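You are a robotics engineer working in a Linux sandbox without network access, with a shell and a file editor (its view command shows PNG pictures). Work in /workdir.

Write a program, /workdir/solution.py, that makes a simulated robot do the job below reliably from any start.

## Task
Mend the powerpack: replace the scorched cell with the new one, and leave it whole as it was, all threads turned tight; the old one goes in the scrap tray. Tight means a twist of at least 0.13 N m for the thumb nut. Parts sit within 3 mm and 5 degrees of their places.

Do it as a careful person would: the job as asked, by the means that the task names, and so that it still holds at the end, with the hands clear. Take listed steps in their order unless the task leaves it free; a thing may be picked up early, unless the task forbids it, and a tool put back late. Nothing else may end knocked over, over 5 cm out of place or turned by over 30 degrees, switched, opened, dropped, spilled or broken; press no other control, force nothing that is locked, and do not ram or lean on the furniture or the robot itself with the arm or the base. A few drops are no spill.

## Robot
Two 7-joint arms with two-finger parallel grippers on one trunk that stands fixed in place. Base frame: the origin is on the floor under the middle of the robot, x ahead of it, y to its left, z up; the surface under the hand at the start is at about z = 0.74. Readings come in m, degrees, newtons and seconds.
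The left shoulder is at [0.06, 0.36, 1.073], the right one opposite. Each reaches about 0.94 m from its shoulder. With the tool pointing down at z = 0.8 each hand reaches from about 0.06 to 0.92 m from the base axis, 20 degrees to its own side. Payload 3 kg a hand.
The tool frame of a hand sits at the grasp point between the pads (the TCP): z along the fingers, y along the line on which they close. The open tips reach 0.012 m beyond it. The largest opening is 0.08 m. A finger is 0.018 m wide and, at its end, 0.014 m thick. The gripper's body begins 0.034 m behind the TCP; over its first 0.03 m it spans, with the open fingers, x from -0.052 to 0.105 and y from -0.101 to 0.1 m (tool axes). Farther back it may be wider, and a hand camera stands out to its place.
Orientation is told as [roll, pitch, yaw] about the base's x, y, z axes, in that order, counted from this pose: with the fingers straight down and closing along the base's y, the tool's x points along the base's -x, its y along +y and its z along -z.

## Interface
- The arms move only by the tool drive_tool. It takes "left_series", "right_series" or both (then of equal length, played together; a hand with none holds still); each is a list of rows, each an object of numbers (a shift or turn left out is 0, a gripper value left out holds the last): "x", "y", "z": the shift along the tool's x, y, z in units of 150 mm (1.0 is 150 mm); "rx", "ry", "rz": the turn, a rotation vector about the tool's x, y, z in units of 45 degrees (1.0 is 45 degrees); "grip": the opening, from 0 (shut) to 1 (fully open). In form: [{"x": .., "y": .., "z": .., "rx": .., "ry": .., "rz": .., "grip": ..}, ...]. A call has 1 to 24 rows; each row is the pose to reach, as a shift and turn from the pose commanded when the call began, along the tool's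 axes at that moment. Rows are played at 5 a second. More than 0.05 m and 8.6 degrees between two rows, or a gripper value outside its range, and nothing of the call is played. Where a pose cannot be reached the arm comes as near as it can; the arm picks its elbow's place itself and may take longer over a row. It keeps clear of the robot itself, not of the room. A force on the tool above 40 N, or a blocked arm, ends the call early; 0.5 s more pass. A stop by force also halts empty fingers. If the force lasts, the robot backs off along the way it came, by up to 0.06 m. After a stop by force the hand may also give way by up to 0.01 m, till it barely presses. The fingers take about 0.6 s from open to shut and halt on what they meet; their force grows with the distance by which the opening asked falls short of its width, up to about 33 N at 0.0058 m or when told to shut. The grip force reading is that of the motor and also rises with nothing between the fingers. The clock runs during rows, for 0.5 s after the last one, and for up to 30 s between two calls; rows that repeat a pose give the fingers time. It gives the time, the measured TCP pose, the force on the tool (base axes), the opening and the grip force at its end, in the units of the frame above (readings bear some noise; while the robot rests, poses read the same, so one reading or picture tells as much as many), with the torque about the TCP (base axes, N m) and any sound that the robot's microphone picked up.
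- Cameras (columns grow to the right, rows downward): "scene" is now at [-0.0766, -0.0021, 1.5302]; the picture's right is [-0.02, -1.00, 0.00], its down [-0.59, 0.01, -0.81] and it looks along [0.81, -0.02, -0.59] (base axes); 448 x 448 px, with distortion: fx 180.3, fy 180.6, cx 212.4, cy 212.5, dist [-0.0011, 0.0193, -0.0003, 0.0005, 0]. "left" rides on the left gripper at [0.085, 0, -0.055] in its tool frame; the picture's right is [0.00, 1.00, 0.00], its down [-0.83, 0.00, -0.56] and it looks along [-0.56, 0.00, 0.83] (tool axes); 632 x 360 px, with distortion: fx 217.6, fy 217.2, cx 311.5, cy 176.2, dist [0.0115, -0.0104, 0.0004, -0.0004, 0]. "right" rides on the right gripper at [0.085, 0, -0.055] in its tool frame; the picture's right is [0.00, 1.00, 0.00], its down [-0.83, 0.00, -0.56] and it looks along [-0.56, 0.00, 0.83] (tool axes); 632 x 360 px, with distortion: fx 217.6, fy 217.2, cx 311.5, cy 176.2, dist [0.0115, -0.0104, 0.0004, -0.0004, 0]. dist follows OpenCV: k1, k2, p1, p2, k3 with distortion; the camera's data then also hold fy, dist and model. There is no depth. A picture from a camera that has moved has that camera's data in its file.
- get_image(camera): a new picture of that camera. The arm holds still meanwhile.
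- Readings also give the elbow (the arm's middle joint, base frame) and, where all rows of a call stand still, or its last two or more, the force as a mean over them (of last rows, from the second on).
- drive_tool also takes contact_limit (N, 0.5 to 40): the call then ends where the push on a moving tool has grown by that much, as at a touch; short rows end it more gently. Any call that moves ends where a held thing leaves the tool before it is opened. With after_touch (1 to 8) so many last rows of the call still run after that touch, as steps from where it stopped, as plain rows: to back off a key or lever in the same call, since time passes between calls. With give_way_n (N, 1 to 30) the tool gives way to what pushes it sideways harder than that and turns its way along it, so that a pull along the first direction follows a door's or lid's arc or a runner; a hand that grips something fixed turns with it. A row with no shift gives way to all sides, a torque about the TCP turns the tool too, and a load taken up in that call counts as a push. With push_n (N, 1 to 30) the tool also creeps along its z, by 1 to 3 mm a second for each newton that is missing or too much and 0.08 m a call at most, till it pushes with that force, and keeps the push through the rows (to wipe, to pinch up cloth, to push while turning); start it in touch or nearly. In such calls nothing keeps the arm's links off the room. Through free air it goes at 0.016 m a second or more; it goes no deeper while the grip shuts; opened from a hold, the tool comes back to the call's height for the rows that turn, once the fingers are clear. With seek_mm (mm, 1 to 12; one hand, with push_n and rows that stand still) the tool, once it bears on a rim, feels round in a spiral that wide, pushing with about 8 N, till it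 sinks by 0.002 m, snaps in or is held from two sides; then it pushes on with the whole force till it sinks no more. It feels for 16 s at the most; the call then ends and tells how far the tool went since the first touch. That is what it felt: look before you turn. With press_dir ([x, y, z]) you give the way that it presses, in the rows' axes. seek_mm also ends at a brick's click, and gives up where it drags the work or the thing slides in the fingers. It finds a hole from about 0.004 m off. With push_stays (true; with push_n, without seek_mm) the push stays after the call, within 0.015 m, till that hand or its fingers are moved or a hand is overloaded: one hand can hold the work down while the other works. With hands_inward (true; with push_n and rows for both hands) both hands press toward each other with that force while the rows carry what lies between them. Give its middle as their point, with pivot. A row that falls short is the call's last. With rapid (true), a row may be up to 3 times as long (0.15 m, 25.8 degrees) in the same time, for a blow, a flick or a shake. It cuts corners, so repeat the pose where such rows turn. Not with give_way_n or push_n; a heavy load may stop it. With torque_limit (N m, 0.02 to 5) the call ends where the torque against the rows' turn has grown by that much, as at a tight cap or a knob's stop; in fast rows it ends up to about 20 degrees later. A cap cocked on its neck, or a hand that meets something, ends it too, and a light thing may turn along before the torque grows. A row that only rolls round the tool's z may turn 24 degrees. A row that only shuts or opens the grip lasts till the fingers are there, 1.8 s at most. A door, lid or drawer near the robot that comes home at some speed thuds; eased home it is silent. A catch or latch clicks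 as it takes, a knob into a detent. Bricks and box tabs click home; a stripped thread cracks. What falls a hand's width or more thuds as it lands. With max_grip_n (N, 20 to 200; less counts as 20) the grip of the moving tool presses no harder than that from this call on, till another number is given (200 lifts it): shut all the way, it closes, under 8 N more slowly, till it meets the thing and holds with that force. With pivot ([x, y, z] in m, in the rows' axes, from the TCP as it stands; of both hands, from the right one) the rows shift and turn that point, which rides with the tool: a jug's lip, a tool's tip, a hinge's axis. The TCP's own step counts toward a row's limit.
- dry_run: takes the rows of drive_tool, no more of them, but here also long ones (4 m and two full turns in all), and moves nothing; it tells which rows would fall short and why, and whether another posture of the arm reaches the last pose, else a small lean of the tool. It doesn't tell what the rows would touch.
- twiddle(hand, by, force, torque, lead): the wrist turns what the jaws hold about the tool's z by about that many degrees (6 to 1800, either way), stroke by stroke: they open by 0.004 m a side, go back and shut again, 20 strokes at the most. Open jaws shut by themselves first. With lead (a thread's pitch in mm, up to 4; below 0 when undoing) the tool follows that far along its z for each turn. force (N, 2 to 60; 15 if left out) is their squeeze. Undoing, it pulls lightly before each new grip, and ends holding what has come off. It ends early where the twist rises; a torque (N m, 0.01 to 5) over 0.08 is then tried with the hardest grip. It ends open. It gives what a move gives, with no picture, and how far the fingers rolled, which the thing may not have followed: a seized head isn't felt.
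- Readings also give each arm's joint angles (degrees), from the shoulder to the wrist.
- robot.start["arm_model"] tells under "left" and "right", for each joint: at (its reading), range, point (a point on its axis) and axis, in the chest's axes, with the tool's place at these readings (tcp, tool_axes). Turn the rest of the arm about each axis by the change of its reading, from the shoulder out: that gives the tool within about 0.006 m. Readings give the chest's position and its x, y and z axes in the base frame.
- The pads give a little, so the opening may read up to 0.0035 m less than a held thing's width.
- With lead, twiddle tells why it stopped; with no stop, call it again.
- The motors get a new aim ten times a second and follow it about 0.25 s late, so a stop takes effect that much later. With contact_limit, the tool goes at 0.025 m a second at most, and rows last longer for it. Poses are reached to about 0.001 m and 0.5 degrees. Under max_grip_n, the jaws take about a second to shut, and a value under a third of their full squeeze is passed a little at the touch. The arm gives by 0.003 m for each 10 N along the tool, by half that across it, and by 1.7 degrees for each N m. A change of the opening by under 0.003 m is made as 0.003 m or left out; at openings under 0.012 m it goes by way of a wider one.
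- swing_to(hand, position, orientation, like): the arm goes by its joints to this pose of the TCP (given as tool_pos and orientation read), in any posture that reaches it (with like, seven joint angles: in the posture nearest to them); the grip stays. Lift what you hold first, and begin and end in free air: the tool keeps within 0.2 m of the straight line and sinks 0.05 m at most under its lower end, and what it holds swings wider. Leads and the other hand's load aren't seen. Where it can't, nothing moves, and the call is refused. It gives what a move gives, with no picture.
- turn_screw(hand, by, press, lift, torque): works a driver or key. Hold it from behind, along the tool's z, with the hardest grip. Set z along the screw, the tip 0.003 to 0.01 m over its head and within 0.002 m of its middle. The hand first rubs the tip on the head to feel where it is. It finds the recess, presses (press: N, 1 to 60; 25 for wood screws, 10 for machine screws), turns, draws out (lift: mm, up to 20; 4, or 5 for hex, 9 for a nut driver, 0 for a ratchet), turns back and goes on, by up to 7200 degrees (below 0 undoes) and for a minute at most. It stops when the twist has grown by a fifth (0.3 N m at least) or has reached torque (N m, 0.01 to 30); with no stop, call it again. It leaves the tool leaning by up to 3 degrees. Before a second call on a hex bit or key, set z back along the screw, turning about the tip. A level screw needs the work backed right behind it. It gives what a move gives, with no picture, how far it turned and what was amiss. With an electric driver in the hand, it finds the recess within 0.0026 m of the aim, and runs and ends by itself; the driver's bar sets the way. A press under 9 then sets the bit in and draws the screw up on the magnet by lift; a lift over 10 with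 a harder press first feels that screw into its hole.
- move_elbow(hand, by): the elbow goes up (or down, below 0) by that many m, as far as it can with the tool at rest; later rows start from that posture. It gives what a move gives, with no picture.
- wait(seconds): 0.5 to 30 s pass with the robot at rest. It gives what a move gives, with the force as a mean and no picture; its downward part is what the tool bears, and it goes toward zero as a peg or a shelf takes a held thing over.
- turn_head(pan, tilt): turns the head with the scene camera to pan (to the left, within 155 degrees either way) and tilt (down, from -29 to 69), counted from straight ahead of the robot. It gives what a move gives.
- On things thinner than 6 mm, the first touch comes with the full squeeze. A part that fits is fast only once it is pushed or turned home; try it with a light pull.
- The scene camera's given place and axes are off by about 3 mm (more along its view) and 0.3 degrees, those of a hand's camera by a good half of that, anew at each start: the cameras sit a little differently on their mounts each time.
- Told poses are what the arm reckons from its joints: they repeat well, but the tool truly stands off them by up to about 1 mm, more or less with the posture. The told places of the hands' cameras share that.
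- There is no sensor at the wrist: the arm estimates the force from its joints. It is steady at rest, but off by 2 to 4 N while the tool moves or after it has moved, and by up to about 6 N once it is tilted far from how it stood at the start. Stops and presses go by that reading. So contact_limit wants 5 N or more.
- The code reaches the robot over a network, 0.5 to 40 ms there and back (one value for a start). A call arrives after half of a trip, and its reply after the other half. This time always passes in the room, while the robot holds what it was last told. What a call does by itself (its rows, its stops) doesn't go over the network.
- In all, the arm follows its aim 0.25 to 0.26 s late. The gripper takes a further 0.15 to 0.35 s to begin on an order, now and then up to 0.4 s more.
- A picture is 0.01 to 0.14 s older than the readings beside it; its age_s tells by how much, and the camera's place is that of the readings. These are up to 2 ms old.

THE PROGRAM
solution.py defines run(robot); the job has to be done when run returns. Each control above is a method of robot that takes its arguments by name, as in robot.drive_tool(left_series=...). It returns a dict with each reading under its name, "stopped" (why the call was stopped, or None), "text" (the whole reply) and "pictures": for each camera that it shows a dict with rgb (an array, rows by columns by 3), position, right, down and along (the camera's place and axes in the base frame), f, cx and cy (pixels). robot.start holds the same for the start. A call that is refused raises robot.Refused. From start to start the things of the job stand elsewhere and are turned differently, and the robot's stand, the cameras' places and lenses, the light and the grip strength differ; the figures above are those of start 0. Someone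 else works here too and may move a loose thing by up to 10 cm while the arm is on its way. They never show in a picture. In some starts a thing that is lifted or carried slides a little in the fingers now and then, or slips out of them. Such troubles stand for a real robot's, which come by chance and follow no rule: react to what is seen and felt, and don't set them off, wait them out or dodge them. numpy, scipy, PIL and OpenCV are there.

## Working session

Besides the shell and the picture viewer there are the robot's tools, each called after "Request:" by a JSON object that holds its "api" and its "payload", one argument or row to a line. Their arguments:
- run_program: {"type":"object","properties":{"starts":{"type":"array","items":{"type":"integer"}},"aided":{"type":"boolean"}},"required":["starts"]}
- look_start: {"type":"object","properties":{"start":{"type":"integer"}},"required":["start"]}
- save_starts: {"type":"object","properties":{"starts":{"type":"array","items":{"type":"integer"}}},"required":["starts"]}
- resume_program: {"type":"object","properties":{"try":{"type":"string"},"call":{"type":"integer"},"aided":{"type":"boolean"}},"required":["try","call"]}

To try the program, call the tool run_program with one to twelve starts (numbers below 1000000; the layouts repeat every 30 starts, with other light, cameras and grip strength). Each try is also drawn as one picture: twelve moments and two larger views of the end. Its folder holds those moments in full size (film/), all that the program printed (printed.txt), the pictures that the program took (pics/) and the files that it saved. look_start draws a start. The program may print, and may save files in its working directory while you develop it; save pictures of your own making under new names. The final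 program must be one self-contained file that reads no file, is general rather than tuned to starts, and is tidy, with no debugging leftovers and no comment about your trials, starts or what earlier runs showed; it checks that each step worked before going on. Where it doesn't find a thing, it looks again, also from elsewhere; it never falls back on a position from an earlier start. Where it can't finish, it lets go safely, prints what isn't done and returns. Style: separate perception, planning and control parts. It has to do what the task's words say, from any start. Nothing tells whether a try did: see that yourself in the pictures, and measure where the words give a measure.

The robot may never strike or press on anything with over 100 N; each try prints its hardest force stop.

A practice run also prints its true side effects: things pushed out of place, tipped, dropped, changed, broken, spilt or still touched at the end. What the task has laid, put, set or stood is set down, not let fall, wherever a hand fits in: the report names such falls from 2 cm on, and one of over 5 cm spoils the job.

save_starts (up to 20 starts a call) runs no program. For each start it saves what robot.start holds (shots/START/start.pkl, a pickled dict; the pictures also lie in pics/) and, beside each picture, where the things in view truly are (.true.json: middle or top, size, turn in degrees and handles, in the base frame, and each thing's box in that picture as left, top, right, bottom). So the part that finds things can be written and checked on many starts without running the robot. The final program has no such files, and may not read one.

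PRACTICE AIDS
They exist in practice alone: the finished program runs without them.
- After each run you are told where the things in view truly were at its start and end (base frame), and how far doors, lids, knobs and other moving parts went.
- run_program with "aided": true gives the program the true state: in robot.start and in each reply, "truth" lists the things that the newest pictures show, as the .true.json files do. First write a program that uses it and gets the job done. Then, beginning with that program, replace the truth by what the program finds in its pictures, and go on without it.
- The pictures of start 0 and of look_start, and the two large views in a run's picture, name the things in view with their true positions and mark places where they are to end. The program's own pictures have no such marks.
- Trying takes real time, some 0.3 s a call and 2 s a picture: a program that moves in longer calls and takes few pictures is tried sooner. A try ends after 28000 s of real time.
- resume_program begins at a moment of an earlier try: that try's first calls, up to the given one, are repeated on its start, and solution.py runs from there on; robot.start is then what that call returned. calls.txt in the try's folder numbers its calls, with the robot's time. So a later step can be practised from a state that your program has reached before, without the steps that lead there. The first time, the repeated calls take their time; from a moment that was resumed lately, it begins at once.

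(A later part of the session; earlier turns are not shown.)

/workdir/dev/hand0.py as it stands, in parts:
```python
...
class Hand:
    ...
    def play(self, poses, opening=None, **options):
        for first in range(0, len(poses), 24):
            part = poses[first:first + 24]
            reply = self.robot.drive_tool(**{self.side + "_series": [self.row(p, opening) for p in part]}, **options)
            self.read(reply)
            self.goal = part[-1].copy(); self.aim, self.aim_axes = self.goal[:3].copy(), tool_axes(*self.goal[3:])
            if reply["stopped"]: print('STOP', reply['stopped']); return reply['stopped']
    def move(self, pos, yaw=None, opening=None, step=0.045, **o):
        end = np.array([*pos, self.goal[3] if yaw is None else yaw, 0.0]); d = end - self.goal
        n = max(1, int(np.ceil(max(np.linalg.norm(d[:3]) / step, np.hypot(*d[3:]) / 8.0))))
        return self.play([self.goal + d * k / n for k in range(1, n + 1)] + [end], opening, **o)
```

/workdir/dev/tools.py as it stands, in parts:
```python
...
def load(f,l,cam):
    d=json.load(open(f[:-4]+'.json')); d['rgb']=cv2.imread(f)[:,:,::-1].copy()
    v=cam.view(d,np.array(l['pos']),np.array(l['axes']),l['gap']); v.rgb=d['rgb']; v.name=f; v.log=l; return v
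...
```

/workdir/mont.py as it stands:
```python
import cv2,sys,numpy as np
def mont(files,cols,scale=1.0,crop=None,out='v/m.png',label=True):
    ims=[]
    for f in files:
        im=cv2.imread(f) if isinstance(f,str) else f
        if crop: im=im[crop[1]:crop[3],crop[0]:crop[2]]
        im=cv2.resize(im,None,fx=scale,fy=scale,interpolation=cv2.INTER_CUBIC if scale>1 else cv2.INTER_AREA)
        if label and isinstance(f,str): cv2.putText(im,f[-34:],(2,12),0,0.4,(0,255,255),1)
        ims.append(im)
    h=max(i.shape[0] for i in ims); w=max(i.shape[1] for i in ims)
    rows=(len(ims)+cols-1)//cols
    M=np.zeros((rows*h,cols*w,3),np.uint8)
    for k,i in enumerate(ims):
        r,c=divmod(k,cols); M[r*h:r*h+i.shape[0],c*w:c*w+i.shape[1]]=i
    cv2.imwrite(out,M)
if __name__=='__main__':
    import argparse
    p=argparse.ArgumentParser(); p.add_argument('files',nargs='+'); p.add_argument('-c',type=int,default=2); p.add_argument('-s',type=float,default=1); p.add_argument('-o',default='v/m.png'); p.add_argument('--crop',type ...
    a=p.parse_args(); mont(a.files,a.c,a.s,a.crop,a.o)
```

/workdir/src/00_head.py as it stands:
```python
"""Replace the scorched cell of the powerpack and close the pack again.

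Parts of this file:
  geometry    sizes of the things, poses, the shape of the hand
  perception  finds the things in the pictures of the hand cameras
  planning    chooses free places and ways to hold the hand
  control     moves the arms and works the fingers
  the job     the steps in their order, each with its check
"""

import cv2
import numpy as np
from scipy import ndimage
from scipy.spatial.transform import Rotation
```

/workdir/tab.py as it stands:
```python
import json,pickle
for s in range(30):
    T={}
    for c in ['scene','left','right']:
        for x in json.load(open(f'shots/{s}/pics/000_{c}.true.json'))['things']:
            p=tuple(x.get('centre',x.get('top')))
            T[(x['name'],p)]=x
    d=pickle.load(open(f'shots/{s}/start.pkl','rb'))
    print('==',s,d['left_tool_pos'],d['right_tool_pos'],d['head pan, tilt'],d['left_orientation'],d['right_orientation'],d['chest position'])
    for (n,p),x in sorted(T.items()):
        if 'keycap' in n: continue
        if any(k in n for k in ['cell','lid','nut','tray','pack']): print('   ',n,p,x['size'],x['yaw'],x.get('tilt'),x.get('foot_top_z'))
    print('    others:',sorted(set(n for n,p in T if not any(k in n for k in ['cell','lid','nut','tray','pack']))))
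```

```bash
cd /workdir && cat src/20_percept.py && cat dev/tools.py dev/hand0.py dev/c1.py
```

```text
# ====================================================================== perception


def ramp(values, low, high):
    return np.clip((values - low) / (high - low), 0.0, 1.0)


class Camera:
    """What is known of how a hand camera is off its told place: `mount` is a shift and a turn in its
    own axes, `drift` the shift of its told place against the told tool in the base frame."""

    PLACE = np.array([0.085, 0.0, -0.055])

    def __init__(self):
        self.mount, self.drift, self.count = np.zeros(6), np.zeros(3), 0

    def view(self, picture, tool_pos, tool_frame, gap):
        self.count += 1
        self.drift += (picture["position"] - (tool_pos + tool_frame @ self.PLACE) - self.drift) / self.count
        return View(self, picture, gap)


class View:
    """One picture of a hand camera."""

    def __init__(self, camera, picture, gap):
        self.camera = camera
        self.told_eye = np.array(picture["position"], float)
        told = np.array([picture["right"], picture["down"], picture["along"]], float)
        self.told_axes = Rotation.from_matrix(told).as_matrix()
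        self.focal = np.array([picture["f"], picture.get("fy", picture["f"])])
        self.centre = np.array([picture["cx"], picture["cy"]])
        self.lens = picture.get("dist", [0.0] * 5)
        rgb = np.asarray(picture["rgb"], np.float32)
        self.clear = self._beside_fingers(rgb.shape[:2], gap)
        self._read_colours(rgb)

    def _beside_fingers(self, size, gap):
        clear = np.ones(size, np.uint8)
        inner = gap / 2 * self.focal[0] / 0.118 - 5
        for side in (-1, 1):
            corners = np.array([(inner, 52), (inner + 58, 52), (inner + 175, 190), (inner + 20, 190), (inner, 125)])
            cv2.fillPoly(clear, [np.int32(self.centre + corners * (side, 1))], 0)
        clear[:2], clear[-14:], clear[:, :2], clear[:, -2:] = 0, 0, 0, 0
        return clear.astype(np.float32)

    def _read_colours(self, rgb):
        """Traits (for edges) and shares from 0 to 1 (for areas), with the wood as the colour standard."""
        smooth = cv2.GaussianBlur(rgb, (0, 0), 0.7)
        r, g, b = np.log(smooth + 8).transpose(2, 0, 1)
        wood = (r - g > 0.05) & (r - g < 0.4) & (g - b > 0.2) & (g - b < 0.8) & (g > np.log(70)) & (self.clear > 0)
        if wood.mean() > 0.03:
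            smooth *= np.array([190.0, 156.0, 103.0], np.float32) / np.median(smooth[wood], axis=0)
        red, green, blue = smooth.transpose(2, 0, 1)
        r, g, b = np.log(smooth + 8).transpose(2, 0, 1)
        self.traits = {"dark": -red, "pale": 1.5 * blue - 0.6 * red, "green": 1.6 * (green - 0.8 * red - 0.2 * blue),
                       "red": 1.5 * (red - 1.25 * green)}
        brightest = smooth.max(axis=2)
        self.shares = {
            "dark": ramp(brightest, 115, 85) * ramp(r - g, 0.45, 0.3) * ramp(g - r, 0.3, 0.15),
            "pale": ramp(blue, 65, 95) * ramp(r - b, 0.38, 0.22) * ramp(np.abs(r - g), 0.25, 0.15),
            "green": ramp(np.minimum(g - r, g - b), 0.05, 0.22),
            "red": ramp(r - g, 0.5, 0.75) * ramp(g - b, 0.45, 0.3),
            "orange": ramp(r - g, 0.45, 0.65) * ramp(g - b, 0.25, 0.45) * ramp(red, 60, 90),
            "brown": ramp(brightest, 115, 90) * ramp(r - g, 0.15, 0.28) * ramp(g - b, 0.1, 0.25),
            "wood": ramp(r - g, 0.04, 0.1) * ramp(r - g, 0.42, 0.34) * ramp(g - b, 0.16, 0.24) * ramp(g - b, 0.85, 0.75)
            * ramp(green, 50, 65),
        }

    def placed(self, change=0.0):
        """The camera's place and its axes (as rows) in the base frame, with a change of its mount."""
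        mount = self.camera.mount + change
        return self.told_eye - self.camera.drift + mount[:3] @ self.told_axes, turned(*mount[3:]) @ self.told_axes

    def project(self, points, change=0.0):
        eye, axes = self.placed(change)
        local = (points - eye) @ axes.T
        depth = np.maximum(local[..., 2], 1e-4)
        x, y = np.clip(local[..., 0] / depth, -1.7, 1.7), np.clip(local[..., 1] / depth, -1.1, 1.1)
        k1, k2, p1, p2, k3 = self.lens
        r2 = x * x + y * y
        radial = 1 + r2 * (k1 + r2 * (k2 + r2 * k3))
        bent = np.stack([x * radial + 2 * p1 * x * y + p2 * (r2 + 2 * x * x),
                         y * radial + p1 * (r2 + 2 * y * y) + 2 * p2 * x * y], axis=-1)
        return bent * self.focal + self.centre

    @staticmethod
    def sample(image, pixels):
        if pixels.size == 0:
            return np.zeros(pixels.shape[:-1], np.float32)
        grid = pixels.astype(np.float32).reshape(pixels.shape[0], -1, 2)
        return cv2.remap(image, grid, None, cv2.INTER_LINEAR, borderValue=0).reshape(pixels.shape[:-1])

    def share(self, colour, points):
        """How much of the colour shows at these points, or None where too few of them are in view."""
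        pixels = self.project(np.asarray(points, float).reshape(-1, 3))
        seen = self.sample(self.clear, pixels) > 0.99
        return float(self.sample(self.shares[colour], pixels)[seen].mean()) if seen.mean() > 0.5 else None


class Edges:
    """The outline of a shape in one view, and where the picture shows it within `reach` pixels."""

    FAINT, STRONG = 3.0, 12.0

    def __init__(self, view, shape, pose, change, reach, others):
        self.view = view
        eye = view.placed(change)[0]
        own_eye = to_thing(pose, eye)
        found = []
        for solid in (solid for solid in shape if solid.trait):
            points, along, outward = solid.outline(own_eye)
            seen = np.ones(len(points), bool)
            for other in (other for other in shape if other is not solid and other.high > other.low):
                seen &= ~other.hides(own_eye, points, 0.0008 if solid.high <= other.low + 1e-6 or other.trait is None else -0.0003)
            for other_shape, other_pose in others:
                for other in other_shape:
                    seen &= ~other.hides(to_thing(other_pose, eye), to_thing(other_pose, to_base(pose, points)), 0.002)
            pixels, ahead, beside = (view.project(to_base(pose, points + 1e-4 * way), change) for way in (0, along, outward))
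            normal = unit((ahead - pixels)[:, ::-1] * (1, -1))
            normal *= np.sign((normal * (beside - pixels)).sum(axis=1))[:, None]
            seen &= view.sample(view.clear, pixels) > 0.99
            length = np.linalg.norm(ahead - pixels, axis=1) * Solid.SPACING / 1e-4
            offset, strength = self._search(view.traits[solid.trait], pixels[seen], normal[seen], reach)
            found.append((points[seen], pixels[seen], normal[seen], offset, strength, np.clip(length[seen] / 2, 0.1, 1.0)))
        self.points, self.pixels, self.normal, self.offset, self.strength, self.size = map(np.concatenate, zip(*found))

    def _search(self, trait, pixels, normal, reach):
        steps = np.arange(-reach - 1.5, reach + 1.6, 0.5)
        line = pixels[:, None] + steps[:, None] * normal[:, None]
        aside = normal[:, None, ::-1] * (1, -1)
        inside = self.view.sample(self.view.clear, line) > 0.99
        profile = sum(self.view.sample(trait, line + shift * aside) for shift in (-1, 0, 1)) / 3
        fall = (profile[:, :-4] - profile[:, 4:]) / 2 * (inside[:, :-4] & inside[:, 4:])
        steps = steps[2:-2]
        peak = (fall[:, 1:-1] >= fall[:, :-2]) & (fall[:, 1:-1] > fall[:, 2:])
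        merit = np.sqrt(np.maximum(fall[:, 1:-1], 0)) * peak * (1 - 0.5 * (steps[1:-1] / reach) ** 2)
        best, rows = merit.argmax(axis=1) + 1, np.arange(len(pixels))
        before, top, after = (fall[rows, best + shift] for shift in (-1, 0, 1))
        offset = steps[best] + 0.25 * (before - after) / np.minimum(before - 2 * top + after, -1e-6)
        return np.clip(offset, -reach, reach), ramp(top, self.FAINT, self.STRONG) * (merit[rows, best - 1] > 0)

    def misfit(self, pose, change):
        moved = self.view.project(to_base(pose, self.points), change) - self.pixels
        return (moved * self.normal).sum(axis=1) - self.offset


class Fit:
    """The pose at which a shape's outline lies on the edges of the views.

    `free` tells how far each part of the pose may be from the guess, `mount_free` the same for the
    camera's mount; `others` are (shape, pose) of things that may stand in the way. `support` is the
    share of the outline that the pictures bear out, `seen` how much of it they could show."""

    FLAT = (0.02, 0.02, 0, 0, 0, 20)
    ROUND = (0.02, 0.02, 0, 0, 0, 0)
    NUDGE = np.array([1e-4] * 3 + [0.02] * 3 + [1e-4] * 3 + [0.02] * 3)

    def __init__(self, views, shape, guess, free=FLAT, mount_free=(0,) * 6, others=(), reaches=(9, 6, 4, 3, 2)):
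        start = np.concatenate([guess, np.zeros(6)])
        spread = np.concatenate([free, mount_free]).astype(float)
        state, used = start.copy(), np.flatnonzero(spread)
        for reach in (*reaches, None):
            edges = [Edges(view, shape, state[:6], state[6:], reach or 2, others) for view in views]
            strength, size = (np.concatenate([getattr(e, name) for e in edges]) for name in ("strength", "size"))

            def misfit(at):
                return np.concatenate([e.misfit(at[:6], at[6:]) for e in edges])

            error = misfit(state)
            if reach is None or not len(error) or not len(used):
                continue
            slopes = np.stack([(misfit(state + self.NUDGE * np.eye(12)[k]) - error) / self.NUDGE[k] for k in used], axis=1)
            slopes, off, step = slopes * spread[used], (state - start)[used] / spread[used], np.zeros(len(used))
            for width in reach * np.array([2.0, 1.2, 0.8, 0.6, 0.6]):
                weight = strength * size * np.clip(1 - ((error + slopes @ step) / width) ** 2, 0, 1) ** 2
                weighted = slopes.T * weight
                step = -np.linalg.solve(weighted @ slopes + np.eye(len(used)), weighted @ error + off)
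            state[used] += step * spread[used]
        self.pose, self.mount_change, self.edges = state[:6], state[6:], edges
        self.seen = float(size.sum())
        self.support = float((size * np.sqrt(strength) * (np.abs(error) < 1.2)).sum() / max(self.seen, 8.0))


import json,glob,os,sys
import numpy as np, cv2
np.set_printoptions(suppress=True,linewidth=200,precision=2)
src=''.join(open(f).read() for f in sorted(glob.glob('/workdir/src/*.py')))
exec(compile(src,'src','exec'),globals())
def load(f,l,cam):
    d=json.load(open(f[:-4]+'.json')); d['rgb']=cv2.imread(f)[:,:,::-1].copy()
    v=cam.view(d,np.array(l['pos']),np.array(l['axes']),l['gap']); v.rgb=d['rgb']; v.name=f; v.log=l; return v
def loadrun(run):
    log=json.load(open(run+'/log.json')); fs=sorted(glob.glob(run+'/pics/*_right.png'))[1:]; cam=Camera(); V={}; T={}
    for f,l in zip(fs,log):
        V[l['tag']]=load(f,l,cam)
        for x in l['truth']: T[x['name']]=x
    return V,T,cam.mount
def draw(e,s=3,pad=25,crop=True):
    im=cv2.resize(e.view.rgb[:,:,::-1],None,fx=s,fy=s,interpolation=cv2.INTER_CUBIC)
    q=lambda p:tuple(np.int32(np.round(((p+0.5)*s-0.5)*16)).tolist())
    for p,n,o,st in zip(e.pixels,e.normal,e.offset,e.strength):
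        cv2.circle(im,q(p),16,(0,255,0) if st>0.3 and abs(o)<1.2 else (0,0,255),-1,cv2.LINE_AA,4)
        if st>0.3: cv2.line(im,q(p),q(p+n*o*4),(0,255,255),1,cv2.LINE_AA,4)
    if crop and len(e.pixels):
        l,t=np.maximum(0,(e.pixels.min(0)-pad)*s).astype(int); r,b=((e.pixels.max(0)+pad)*s).astype(int); im=im[t:b,l:r]
    return im
sys.path.insert(0,'/workdir')
from mont import mont
TOOL_DOWN = np.diag([-1.0, 1.0, -1.0])
def tool_axes(yaw, pitch=0.0):
    return Rotation.from_euler("xyz", [0.0, pitch, yaw], degrees=True).as_matrix() @ TOOL_DOWN
class Hand:
    def __init__(self, robot, side):
        self.robot, self.side = robot, side
        self.read(robot.start)
        self.aim, self.aim_axes = self.pos.copy(), self.axes.copy()
        self.goal = np.array([*self.pos, robot.start[side + "_orientation"][2], 0.0])
        self.doubt = 1.0
    def read(self, reply):
        s = self.side; self.reply = reply
        self.pos = np.array(reply[s + "_tool_pos"], float)
        self.axes = Rotation.from_euler("xyz", reply[s + "_orientation"], degrees=True).as_matrix() @ TOOL_DOWN
        self.force = np.array(reply[s + "_force"], float)
        self.gap = reply[s + "_finger_gap"]
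    def row(self, pose, opening):
        shift = self.aim_axes.T @ (pose[:3] - self.aim) / 0.15
        turn = Rotation.from_matrix(self.aim_axes.T @ tool_axes(*pose[3:])).as_rotvec(degrees=True) / 45
        row = dict(zip(("x", "y", "z", "rx", "ry", "rz"), map(float, (*shift, *turn))))
        if opening is not None: row["grip"] = opening / 0.08
        return row
    def play(self, poses, opening=None, **options):
        for first in range(0, len(poses), 24):
            part = poses[first:first + 24]
            reply = self.robot.drive_tool(**{self.side + "_series": [self.row(p, opening) for p in part]}, **options)
            self.read(reply)
            self.goal = part[-1].copy(); self.aim, self.aim_axes = self.goal[:3].copy(), tool_axes(*self.goal[3:])
            if reply["stopped"]: print('STOP', reply['stopped']); return reply['stopped']
    def move(self, pos, yaw=None, opening=None, step=0.045, **o):
        end = np.array([*pos, self.goal[3] if yaw is None else yaw, 0.0]); d = end - self.goal
        n = max(1, int(np.ceil(max(np.linalg.norm(d[:3]) / step, np.hypot(*d[3:]) / 8.0))))
        return self.play([self.goal + d * k / n for k in range(1, n + 1)] + [end], opening, **o)
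import json
def run(robot):
    L=Hand(robot,'left'); R=Hand(robot,'right'); log=[]
    def shot(tag):
        r=robot.get_image(camera='right'); t=r['truth']; t=t['things'] if isinstance(t,dict) else t
        print(tag,R.reply['t'],((R.pos-R.aim)*1000).round(1),R.reply['right_joint angles'],R.reply["right joints allow a turn about the tool's z of"])
        log.append(dict(tag=tag,pos=R.pos.tolist(),axes=R.axes.tolist(),gap=R.gap,truth=t)); 
        for x in t: T[x['name']]=x
    T={}
    L.move([*L.pos[:2],1.1]); L.move([0.35,0.58,1.1])
    R.move([*R.pos[:2],1.06])
    R.move([0.42,-0.10,1.06],0); shot('s1'); R.move([0.42,0.17,1.06]); shot('s2')
    x,y,_=T['contact lid']['centre']
    R.move([x+0.10,y,1.06]); shot('s3')
    R.move([x+0.045,y,0.90]); shot('c0')
    R.move([x,y+0.01,0.925],90); shot('c90')
    R.move([x-0.045,y,0.90],180); shot('c180')
    R.move([x-0.02,y,0.97],180); shot('c180h')
    a,b,_=T['new cell']['centre']
    if np.hypot(a-0.06,b+0.36)<0.76:
        R.move([a,b+0.02,0.89],90); shot('cell')
    t=T['scrap tray']; a,b,_=t.get('top') or t['centre']
    R.move([a,b+0.02,0.90],90); shot('tray')
    json.dump(log,open('log.json','w'))
```

```bash
cd /workdir && python3 tab.py | cut -c1-260 | head -70; ls runs | tail -40 | tr '\n' ' '; cat mont.py
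```

```text
== 0 [0.6819, 0.136, 1.0042] [0.6131, -0.334, 1.0522] [-1.4, 36.0] [0.0, 0.0, 0.0] [0.0, 0.0, 0.0] [-0.0001, 0.0, 1.0732]
    cell frame (0.613, -0.095, 0.81) [0.146, 0.034, 0.009] -90.0 0 [0.806, 0.815]
    cell stand (0.613, 0.055, 0.751) [0.05, 0.05, 0.022] -90.0 0 [0.74, 0.762]
    contact lid (0.613, -0.095, 0.822) [0.156, 0.044, 0.015] -90.0 0 [0.815, 0.83]
    new cell (0.534, -0.098, 0.773) [0.018, 0.018, 0.066] 146.0 0 [0.74, 0.806]
    scrap tray (0.528, 0.032, 0.744) [0.068, 0.092] 3.0 None None
    thumb nut (0.613, -0.158, 0.836) [0.021, 0.021, 0.013] -90.0 0 [0.83, 0.843]
    thumb nut (0.613, -0.032, 0.836) [0.021, 0.021, 0.013] -90.0 0 [0.83, 0.843]
    others: ['black knob', 'grey keycap', 'lens fluid bottle', 'orange keycap', 'swab tube', 'teal keycap']
== 1 [0.543, 0.1765, 1.0858] [0.4976, -0.2715, 1.037] [-7.2, 59.7] [0.0, 0.0, 0.1] [0.0, 0.0, 0.1] [-0.0, 0.0001, 1.0729]
    battery cell (0.563, -0.079, 0.781) [0.018, 0.018, 0.066] -90.0 0 [0.748, 0.814]
    battery cell (0.563, -0.034, 0.781) [0.018, 0.018, 0.066] -90.0 0 [0.748, 0.814]
    battery cell (0.563, -0.011, 0.781) [0.018, 0.018, 0.066] -90.0 0 [0.748, 0.814]
    cell frame (0.563, -0.045, 0.81) [0.146, 0.034, 0.009] -90.0 0 [0.806, 0.815]
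    contact lid (0.563, -0.045, 0.822) [0.156, 0.044, 0.015] -90.0 0 [0.815, 0.83]
    new cell (0.443, 0.103, 0.773) [0.018, 0.018, 0.066] 100.0 0 [0.74, 0.806]
    scorched cell (0.563, -0.056, 0.781) [0.018, 0.018, 0.066] -90.0 0 [0.748, 0.814]
    scrap tray (0.585, -0.195, 0.744) [0.068, 0.092] -90.0 None None
    thumb nut (0.563, -0.108, 0.836) [0.021, 0.021, 0.013] -90.0 0 [0.83, 0.843]
    thumb nut (0.563, 0.018, 0.836) [0.021, 0.021, 0.013] -90.0 0 [0.83, 0.843]
    others: ['air blower', 'cleaning caddy', 'lens fluid bottle', 'putty pot', 'red lens brush', 'swab tube']
== 2 [0.666, 0.1815, 1.0169] [0.6274, -0.3082, 1.0848] [-9.2, 54.4] [0.0, 0.0, 0.1] [0.0, 0.0, 0.0] [0.0, -0.0002, 1.073]
    cell frame (0.613, -0.045, 0.81) [0.146, 0.034, 0.009] -90.0 0 [0.806, 0.815]
    cell stand (0.613, 0.105, 0.751) [0.05, 0.05, 0.022] -90.0 0 [0.74, 0.762]
    contact lid (0.613, -0.045, 0.822) [0.156, 0.044, 0.015] -90.0 0 [0.815, 0.83]
    new cell (0.729, 0.021, 0.773) [0.018, 0.018, 0.066] 128.0 0 [0.74, 0.806]
    scrap tray (0.635, -0.195, 0.744) [0.068, 0.092] -90.0 None None
    thumb nut (0.613, -0.108, 0.836) [0.021, 0.021, 0.013] -90.0 0 [0.83, 0.843]
    thumb nut (0.613, 0.018, 0.836) [0.021, 0.021, 0.013] -90.0 0 [0.83, 0.843]
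    others: ['black knob', 'grey keycap', 'lens fluid bottle', 'orange keycap', 'swab tube', 'teal keycap']
== 3 [0.5203, 0.397, 1.012] [0.5624, -0.1289, 0.9982] [4.2, 53.3] [0.0, 0.1, 0.0] [0.1, 0.0, 0.1] [0.0001, 0.0, 1.073]
    cell frame (0.513, 0.055, 0.81) [0.146, 0.034, 0.009] -90.0 0 [0.806, 0.815]
    contact lid (0.513, 0.055, 0.822) [0.156, 0.044, 0.015] -90.0 0 [0.815, 0.83]
    new cell (0.463, 0.266, 0.773) [0.018, 0.018, 0.066] 59.0 0 [0.74, 0.806]
    scrap tray (0.468, -0.091, 0.744) [0.068, 0.092] 11.0 None None
    scrap tray (0.468, -0.091, 0.752) [0.075, 0.1, 0.025] 11.0 0 [0.74, 0.765]
    thumb nut (0.513, -0.008, 0.836) [0.021, 0.021, 0.013] -90.0 0 [0.83, 0.843]
    thumb nut (0.513, 0.118, 0.836) [0.021, 0.021, 0.013] -90.0 0 [0.83, 0.843]
    others: ['cleaning caddy', 'grey keycap', 'lens fluid bottle', 'orange keycap', 'swab tube', 'teal keycap']
== 4 [0.6165, 0.2278, 1.077] [0.5119, -0.181, 1.0561] [-3.1, 51.1] [0.0, 0.0, 0.0] [0.0, 0.0, 0.0] [0.0, -0.0001, 1.073]
    battery cell (0.613, -0.029, 0.781) [0.018, 0.018, 0.066] -90.0 0 [0.748, 0.814]
    battery cell (0.613, 0.016, 0.781) [0.018, 0.018, 0.066] -90.0 0 [0.748, 0.814]
    battery cell (0.613, 0.039, 0.781) [0.018, 0.018, 0.066] -90.0 0 [0.748, 0.814]
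    cell frame (0.613, 0.005, 0.81) [0.146, 0.034, 0.009] -90.0 0 [0.806, 0.815]
    contact lid (0.613, 0.005, 0.822) [0.156, 0.044, 0.015] -90.0 0 [0.815, 0.83]
    new cell (0.448, 0.121, 0.773) [0.018, 0.018, 0.066] 37.0 0 [0.74, 0.806]
    scorched cell (0.613, -0.006, 0.781) [0.018, 0.018, 0.066] -90.0 0 [0.748, 0.814]
    scrap tray (0.614, -0.144, 0.744) [0.068, 0.092] -107.0 None None
    scrap tray (0.614, -0.144, 0.752) [0.075, 0.1, 0.025] -107.0 0 [0.74, 0.765]
    thumb nut (0.613, -0.058, 0.836) [0.021, 0.021, 0.013] -90.0 0 [0.83, 0.843]
    thumb nut (0.613, 0.068, 0.836) [0.021, 0.021, 0.013] -90.0 0 [0.83, 0.843]
    others: ['air blower', 'lens fluid bottle', 'orange keycap', 'red lens brush', 'swab tube']
== 5 [0.4798, 0.2576, 1.0508] [0.5112, -0.219, 1.031] [-4.2, 50.8] [0.0, 0.0, -0.1] [0.0, 0.0, 0.0] [0.0001, 0.0001, 1.073]
    battery cell (0.563, 0.021, 0.781) [0.018, 0.018, 0.066] -90.0 0 [0.748, 0.814]
    battery cell (0.563, 0.066, 0.781) [0.018, 0.018, 0.066] -90.0 0 [0.748, 0.814]
    battery cell (0.563, 0.089, 0.781) [0.018, 0.018, 0.066] -90.0 0 [0.748, 0.814]
    cell frame (0.563, 0.055, 0.81) [0.146, 0.034, 0.009] -90.0 0 [0.806, 0.815]
    contact lid (0.563, 0.055, 0.822) [0.156, 0.044, 0.015] -90.0 0 [0.815, 0.83]
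    new cell (0.466, -0.009, 0.773) [0.018, 0.018, 0.066] 30.0 0 [0.74, 0.806]
    scorched cell (0.563, 0.044, 0.781) [0.018, 0.018, 0.066] -90.0 0 [0.748, 0.814]
    scrap tray (0.597, -0.095, 0.744) [0.068, 0.092] 168.0 None None
    thumb nut (0.563, -0.008, 0.836) [0.021, 0.021, 0.013] -90.0 0 [0.83, 0.843]
    thumb nut (0.563, 0.118, 0.836) [0.021, 0.021, 0.013] -90.0 0 [0.83, 0.843]
    others: ['air blower', 'cleaning caddy', 'lens fluid bottle', 'putty pot', 'red lens brush', 'swab tube']
== 6 [0.4978, 0.2074, 1.0303] [0.6468, -0.2211, 1.0276] [-1.5, 50.6] [0.0, 0.1, 0.0] [0.0, 0.0, 0.1] [0.0001, 0.0, 1.0731]
    cell stand (0.513, 0.155, 0.751) [0.05, 0.05, 0.022] -90.0 0 [0.74, 0.762]
    contact lid (0.513, 0.005, 0.822) [0.156, 0.044, 0.015] -90.0 0 [0.815, 0.83]
    new cell (0.351, 0.109, 0.773) [0.018, 0.018, 0.066] 143.0 0 [0.74, 0.806]
    scrap tray (0.535, -0.145, 0.744) [0.068, 0.092] -90.0 None None
    scrap tray (0.535, -0.145, 0.752) [0.075, 0.1, 0.025] -90.0 0 [0.74, 0.765]
002_start1 004_start1 005_start1 006_start1 007_start1 008_start1 009_start1 010_start1 011_start1 012_start1 013_start1 014_start1 015_start1 016_start1 017_start1 018_start0 018_start12 018_start14 018_start19 018_start2 018_start25 018_start28 018_start3 018_start5 018_start7 018_start8 018_start9 import cv2,sys,numpy as np
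def mont(files,cols,scale=1.0,crop=None,out='v/m.png',label=True):
    ims=[]
    for f in files:
        im=cv2.imread(f) if isinstance(f,str) else f
        if crop: im=im[crop[1]:crop[3],crop[0]:crop[2]]
        im=cv2.resize(im,None,fx=scale,fy=scale,interpolation=cv2.INTER_CUBIC if scale>1 else cv2.INTER_AREA)
        if label and isinstance(f,str): cv2.putText(im,f[-34:],(2,12),0,0.4,(0,255,255),1)
        ims.append(im)
    h=max(i.shape[0] for i in ims); w=max(i.shape[1] for i in ims)
    rows=(len(ims)+cols-1)//cols
    M=np.zeros((rows*h,cols*w,3),np.uint8)
    for k,i in enumerate(ims):
        r,c=divmod(k,cols); M[r*h:r*h+i.shape[0],c*w:c*w+i.shape[1]]=i
    cv2.imwrite(out,M)
if __name__=='__main__':
    import argparse
    p=argparse.ArgumentParser(); p.add_argument('files',nargs='+'); p.add_argument('-c',type=int,default=2); p.add_argument('-s',type=float,default=1); p.add_argument('-o',default='v/m.png'); p.add_argument('--crop',type=int,nargs=4)
    a=p.parse_args(); mont(a.files,a.c,a.s,a.crop,a.o)Traceback (most recent call last):
  File "/workdir/tab.py", line 13, in <module>
    print('    others:',sorted(set(n for n,p in T if not any(k in n for k in ['cell','lid','nut','tray','pack']))))
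    ~~~~~^^^^^^^^^^^^^^^^^^^^^^^^^^^^^^^^^^^^^^^^^^^^^^^^^^^^^^^^^^^^^^^^^^^^^^^^^^^^^^^^^^^^^^^^^^^^^^^^^^^^^^^^^^
BrokenPipeError: [Errno 32] Broken pipe
```

```bash
cd /workdir && python3 mont.py runs/018_start3/pics/00[1-9]_right.png -c 3 -s 0.9 -o v/a.png
```

```text
(no output)
```

View /workdir/v/a.png

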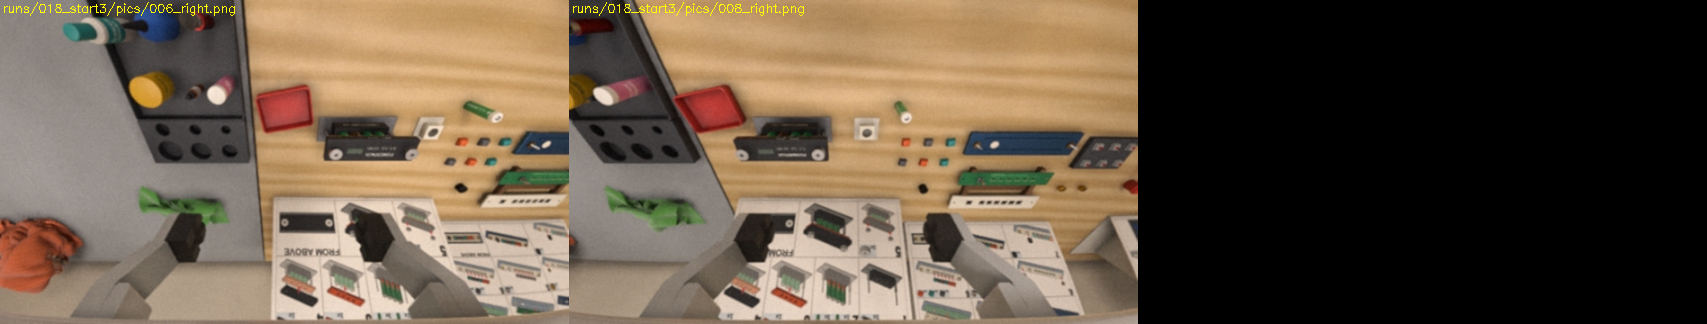

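```bash
cd /workdir && ls runs/018_start0/pics/ | head -30 | tr '\n' ' '; python3 mont.py $(ls runs/018_start0/pics/*_right.png | tail -9) -c 3 -s 0.95 -o v/a.png
```

```text
000_left.json 000_left.png 000_right.json 000_right.png 000_scene.json 000_scene.png 006_right.json 006_right.png 008_right.json 008_right.png 011_right.json 011_right.png 013_right.json 013_right.png 015_right.json 015_right.png 018_right.json 018_right.png 020_right.json 020_right.png 022_right.json 022_right.png 025_right.json 025_right.png 
```

View /workdir/v/a.png

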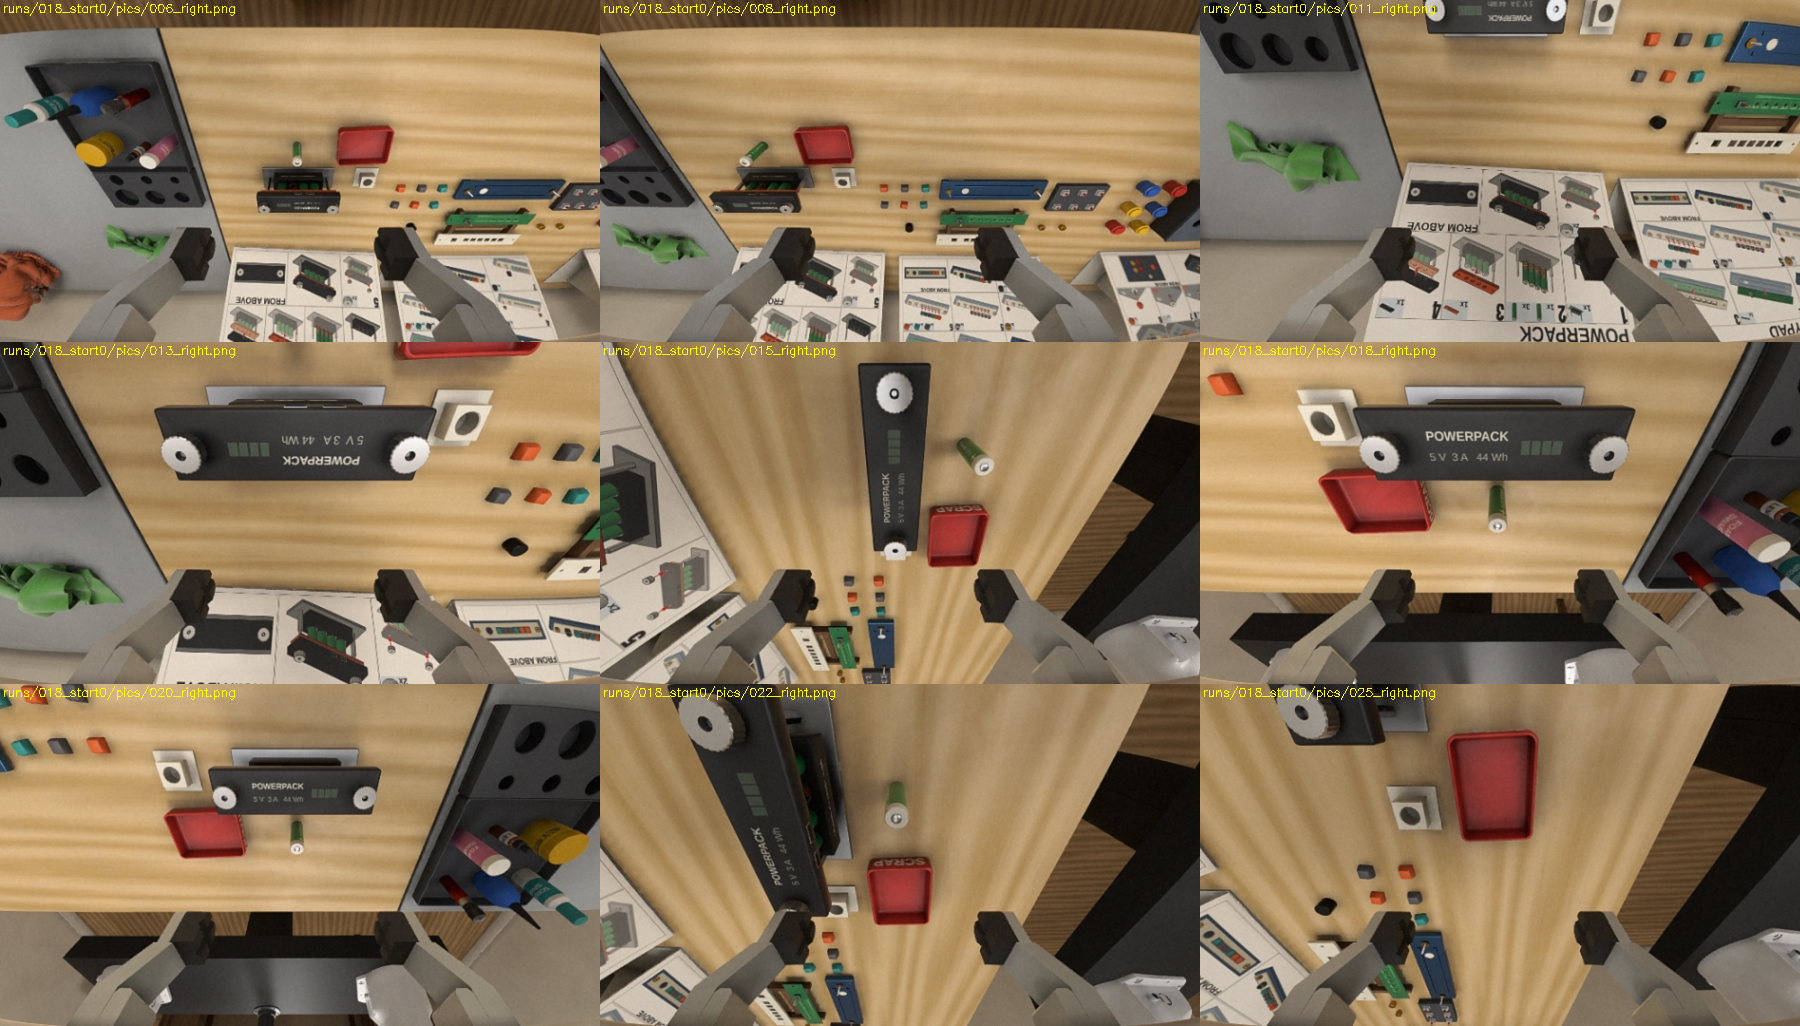

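```bash
cd /workdir && ls runs/009_start1/pics/*.png runs/005_start1/pics/*.png runs/010_start1/pics/*.png runs/011_start1/pics/*.png | wc -l; python3 mont.py $(ls runs/009_start1/pics/*_right.png | tail -12) -c 3 -s 0.95 -o v/a.png
```

```text
68
```

View /workdir/v/a.png

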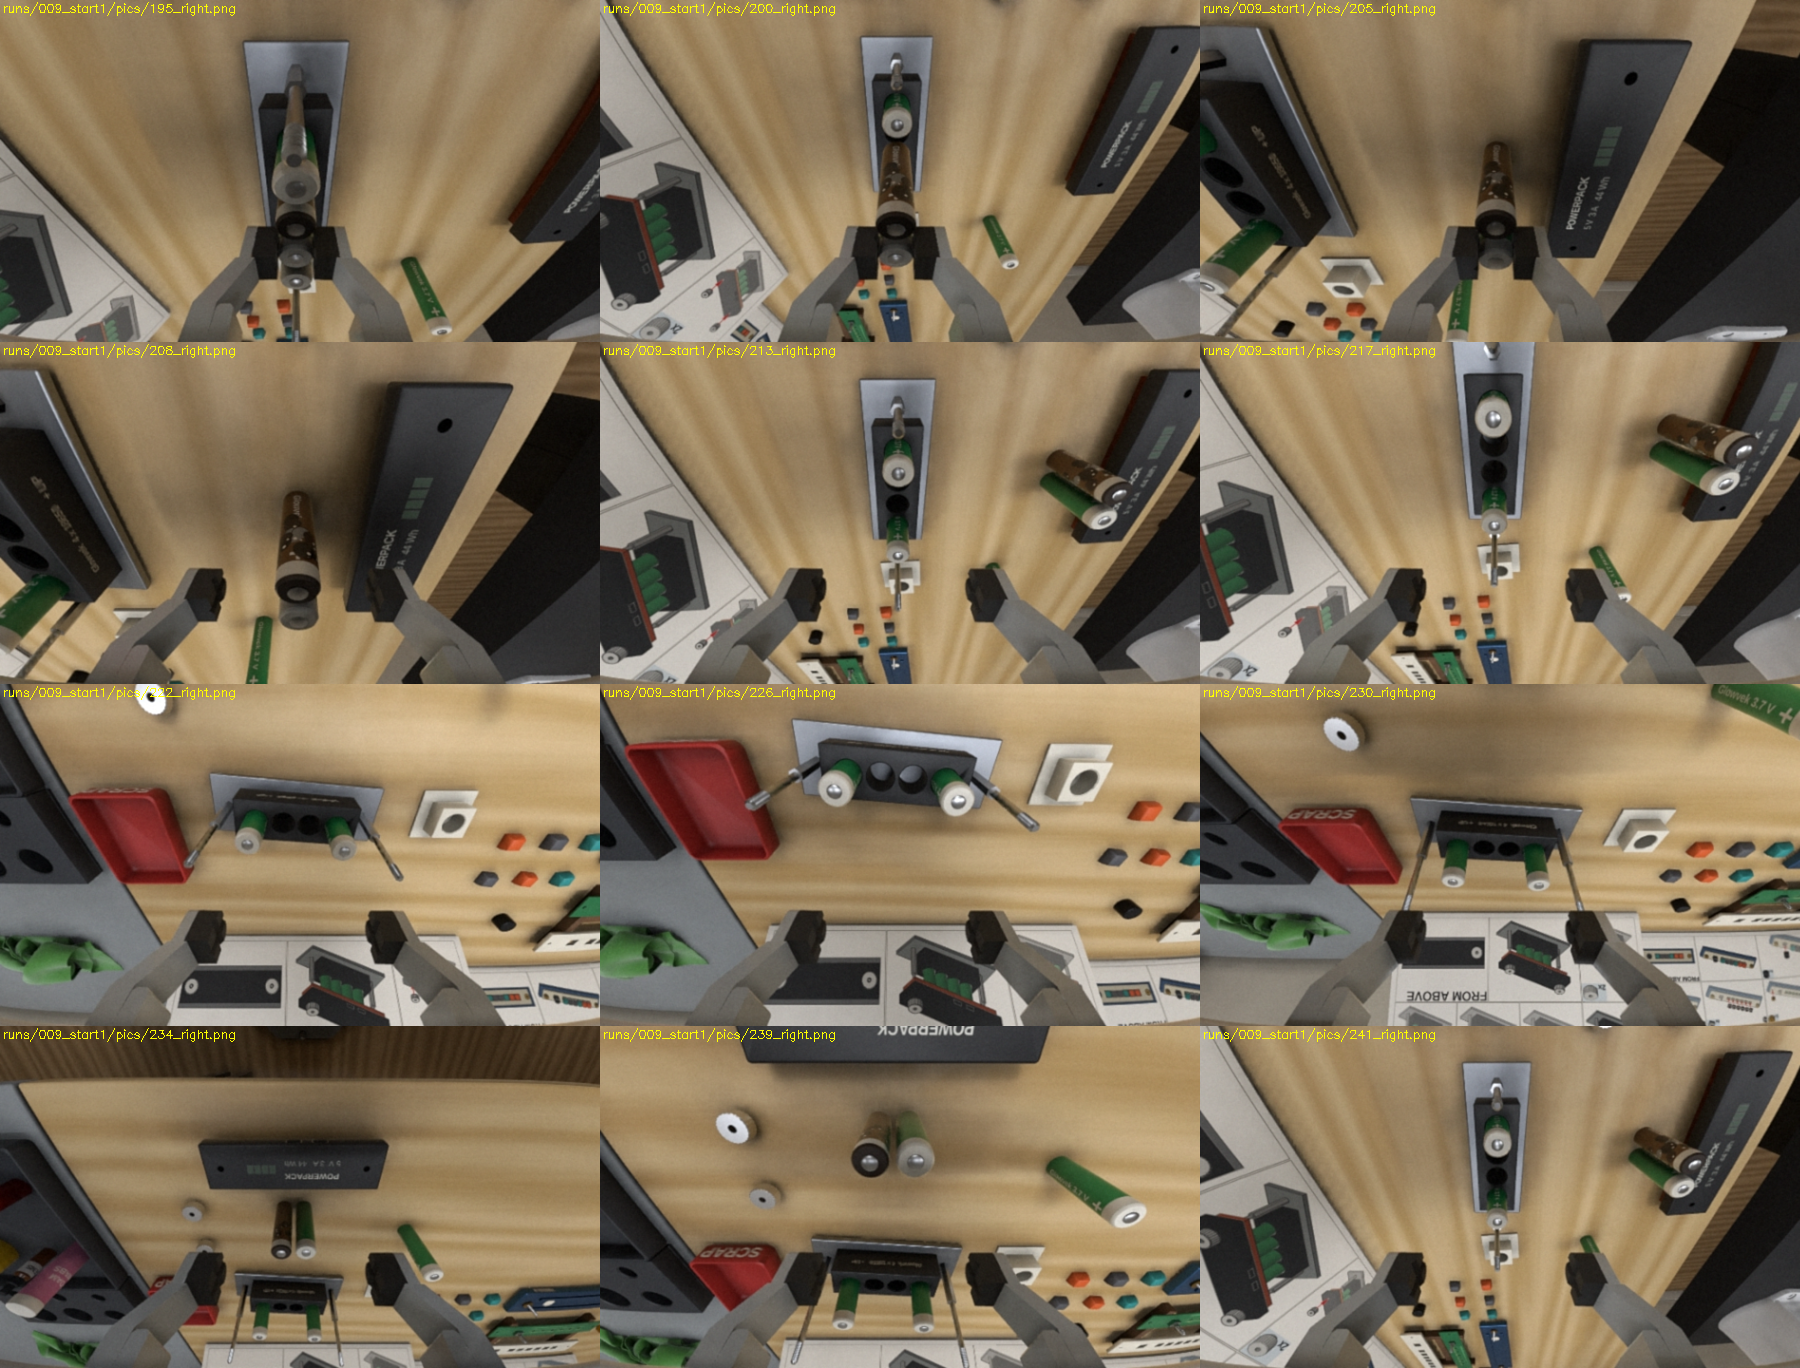

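```bash
cd /workdir && cat > dev/t5.py <<'EOF'
import json,glob,numpy as np
names={}
for s in range(30):
    T={}
    for f in glob.glob(f'shots/{s}/pics/*.true.json'):
        d=json.load(open(f)); d=d['things'] if isinstance(d,dict) else d
        for x in d:
            if 'centre' in x: T[x['name']]=x
            else: T.setdefault(x['name']+'*',x)
    p=np.array(T['contact lid']['centre'])
    tr=T.get('scrap tray') or T.get('scrap tray*'); t=np.array(tr.get('centre') or tr['top'])
    c=np.array(T['new cell']['centre']) if 'new cell' in T else p*np.nan
    s_='%2d tray %s cell %s |'%(s,np.round((t-p)[:2]*1000).astype(int),np.round((c-p)[:2]*1000))
    for n in ['lens fluid bottle','swab tube','air blower','red lens brush','putty pot']:
        if n in T:
            x=T[n]; s_+=' %s %s top %.3f;'%(n[:5],np.round((np.array(x['centre'])-t)[:2]*1000).astype(int),x['centre'][2]+x['size'][2]/2)
    print(s_)
    for n,x in T.items(): names[n]=x.get('size')
print(names)
EOF
python3 dev/t5.py
cat > dev/c2.py <<'EOF'
def run(robot):
    L=Hand(robot,'left'); R=Hand(robot,'right')
    L.move([*L.pos[:2],1.1]); R.move([*R.pos[:2],1.1]); R.move([0.45,-0.2,1.1]); L.move([0.45,0.25,1.2])
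    # left camera looks toward the right hand
    def tilt(h,yaw,pitch):
        end=np.array([*h.goal[:3],yaw,pitch]); d=end-h.goal; n=int(np.ceil(np.hypot(*d[3:])/8))
        h.play([h.goal+d*k/n for k in range(1,n+1)]+[end])
    tilt(L,-90,0); tilt(L,-90,-45)
    end=np.array([0.45,0.06,1.13,-90,-45]); d=end-L.goal; L.play([L.goal+d*k/6 for k in range(1,7)]+[end])
    for yaw,op in ((0,0.08),(0,0.03),(45,0.03),(90,0.03),(90,0.08)):
        R.move([0.45,-0.2,1.1],yaw,opening=op); R.play([R.goal]*5); robot.get_image(camera='left'); print(R.pos,L.pos)
    robot.get_image(camera='scene')
EOF
cat src/00_head.py dev/hand0.py dev/c2.py > solution.py
```

```text
 0 tray [-85 127] cell [-79.  -3.] | lens  [   2 -429] top 0.804; swab  [  -8 -376] top 0.826;
 1 tray [  22 -150] cell [-120.  148.] | lens  [-105 -152] top 0.804; swab  [-115  -99] top 0.826; air b [-200 -182] top 0.852; red l [-205 -117] top 0.833; putty [-110 -222] top 0.794;
 2 tray [  22 -150] cell [116.  66.] | lens  [-105 -152] top 0.804; swab  [-115  -99] top 0.826;
 3 tray [ -45 -146] cell [-50. 211.] | lens  [ -38 -156] top 0.804; swab  [ -48 -103] top 0.826;
 4 tray [   1 -149] cell [-165.  116.] | lens  [ -84 -153] top 0.804; swab  [ -94 -100] top 0.826; air b [-179 -183] top 0.852; red l [-184 -118] top 0.833;
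 5 tray [  34 -150] cell [-97. -64.] | lens  [-117 -152] top 0.804; swab  [-127  -99] top 0.826; air b [-212 -182] top 0.852; red l [-217 -117] top 0.833; putty [-122 -222] top 0.794;
 6 tray [  22 -150] cell [-162.  104.] | swab  [-115  -99] top 0.826;
 7 tray [  22 -150] cell [110.  44.] | lens  [-105 -152] top 0.804; swab  [-115  -99] top 0.826; red l [-205 -117] top 0.833; putty [-110 -222] top 0.794;
 8 tray [  30 -157] cell [57. 85.] | lens  [-113 -145] top 0.804; swab  [-123  -92] top 0.826; red l [-213 -110] top 0.833;
 9 tray [ 98 -73] cell [87. 34.] | swab  [-191 -176] top 0.826;
10 tray [  22 -150] cell [-95.  18.] |
11 tray [  22 -150] cell [-63. -84.] | lens  [-105 -152] top 0.804; swab  [-115  -99] top 0.826; air b [-200 -182] top 0.852; red l [-205 -117] top 0.833; putty [-110 -222] top 0.794;
12 tray [ 93 -45] cell [ -8. 233.] | lens  [-176 -257] top 0.804; swab  [-186 -204] top 0.826; air b [-271 -287] top 0.852; red l [-276 -222] top 0.833; putty [-181 -327] top 0.794;
13 tray [  22 -150] cell [ 76. 147.] | swab  [-115  -99] top 0.826;
14 tray [-83  14] cell [103.  39.] | lens  [   0 -316] top 0.804; swab  [ -10 -263] top 0.826; air b [ -95 -346] top 0.852; red l [-100 -281] top 0.833; putty [  -5 -386] top 0.794;
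15 tray [  22 -150] cell [-63.  -1.] | swab  [-115  -99] top 0.826;
16 tray [ -45 -149] cell [-75.  73.] | lens  [ -38 -153] top 0.804; swab  [ -48 -100] top 0.826; red l [-138 -118] top 0.833;
17 tray [-96 -53] cell [-57. 131.] | lens  [  13 -249] top 0.804; swab  [   3 -196] top 0.826; putty [   8 -319] top 0.794;
18 tray [  22 -150] cell [124. 108.] |
19 tray [ -21 -146] cell [ 99. 154.] | lens  [ -62 -156] top 0.804; swab  [ -72 -103] top 0.826;
20 tray [  22 -150] cell [ 98. -44.] | lens  [-105 -152] top 0.804; swab  [-115  -99] top 0.826; air b [-200 -182] top 0.852; red l [-205 -117] top 0.833; putty [-110 -222] top 0.794;
21 tray [  22 -150] cell [ 87. -19.] | lens  [-105 -152] top 0.804; swab  [-115  -99] top 0.826;
22 tray [-96 -13] cell [-72. 107.] | lens  [  13 -289] top 0.804; swab  [   3 -236] top 0.826; air b [ -82 -319] top 0.852; red l [ -87 -254] top 0.833; putty [   8 -359] top 0.794;
23 tray [  49 -140] cell [-97.  52.] | lens  [-132 -162] top 0.804; swab  [-142 -109] top 0.826; air b [-227 -192] top 0.852; red l [-232 -127] top 0.833;
24 tray [  22 -150] cell [-62. 107.] | lens  [-105 -152] top 0.804; swab  [-115  -99] top 0.826;
25 tray [-89   1] cell [-96. 168.] |
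26 tray [  22 -150] cell [-66. 184.] | lens  [-105 -152] top 0.804; swab  [-115  -99] top 0.826; putty [-110 -222] top 0.794;
27 tray [  22 -150] cell [-76.  83.] | lens  [-105 -152] top 0.804; swab  [-115  -99] top 0.826; air b [-200 -182] top 0.852; red l [-205 -117] top 0.833; putty [-110 -222] top 0.794;
28 tray [   0 -147] cell [111. 137.] | swab  [ -93 -102] top 0.826;
29 tray [   9 -146] cell [-74. 112.] | lens  [ -92 -156] top 0.804; swab  [-102 -103] top 0.826; air b [-187 -186] top 0.852; red l [-192 -121] top 0.833; putty [ -97 -226] top 0.794;
{'cell frame': [0.146, 0.034, 0.009], 'contact lid': [0.156, 0.044, 0.015], 'new cell': [0.018, 0.018, 0.066], 'thumb nut': [0.021, 0.021, 0.013], 'scrap tray*': [0.068, 0.092], 'grey keycap': [0.018, 0.018, 0.011], 'orange keycap': [0.018, 0.018, 0.011], 'cell stand': [0.05, 0.05, 0.022], 'teal keycap': [0.018, 0.018, 0.011], 'black knob': [0.022, 0.022, 0.016], 'swab tube': [0.026, 0.026, 0.082], 'lens fluid bottle': [0.016, 0.016, 0.061], 'battery cell': [0.018, 0.018, 0.066], 'scorched cell': [0.018, 0.018, 0.066], 'red lens brush': [0.02, 0.02, 0.089], 'air blower': [0.04, 0.04, 0.108], 'putty pot': [0.05, 0.05, 0.05], 'cleaning caddy': [0.206, 0.306, 0.024], 'scrap tray': [0.075, 0.1, 0.025], 'green cloth': None, 'powerpack base': [0.156, 0.056, 0.099], 'circuit board': [0.216, 0.038, 0.021], 'screen spray': [0.03, 0.03, 0.102], 'powerpack leaflet': [0.42, 0.193, 0.265], 'keypad base': [0.236, 0.056, 0.031]}
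```

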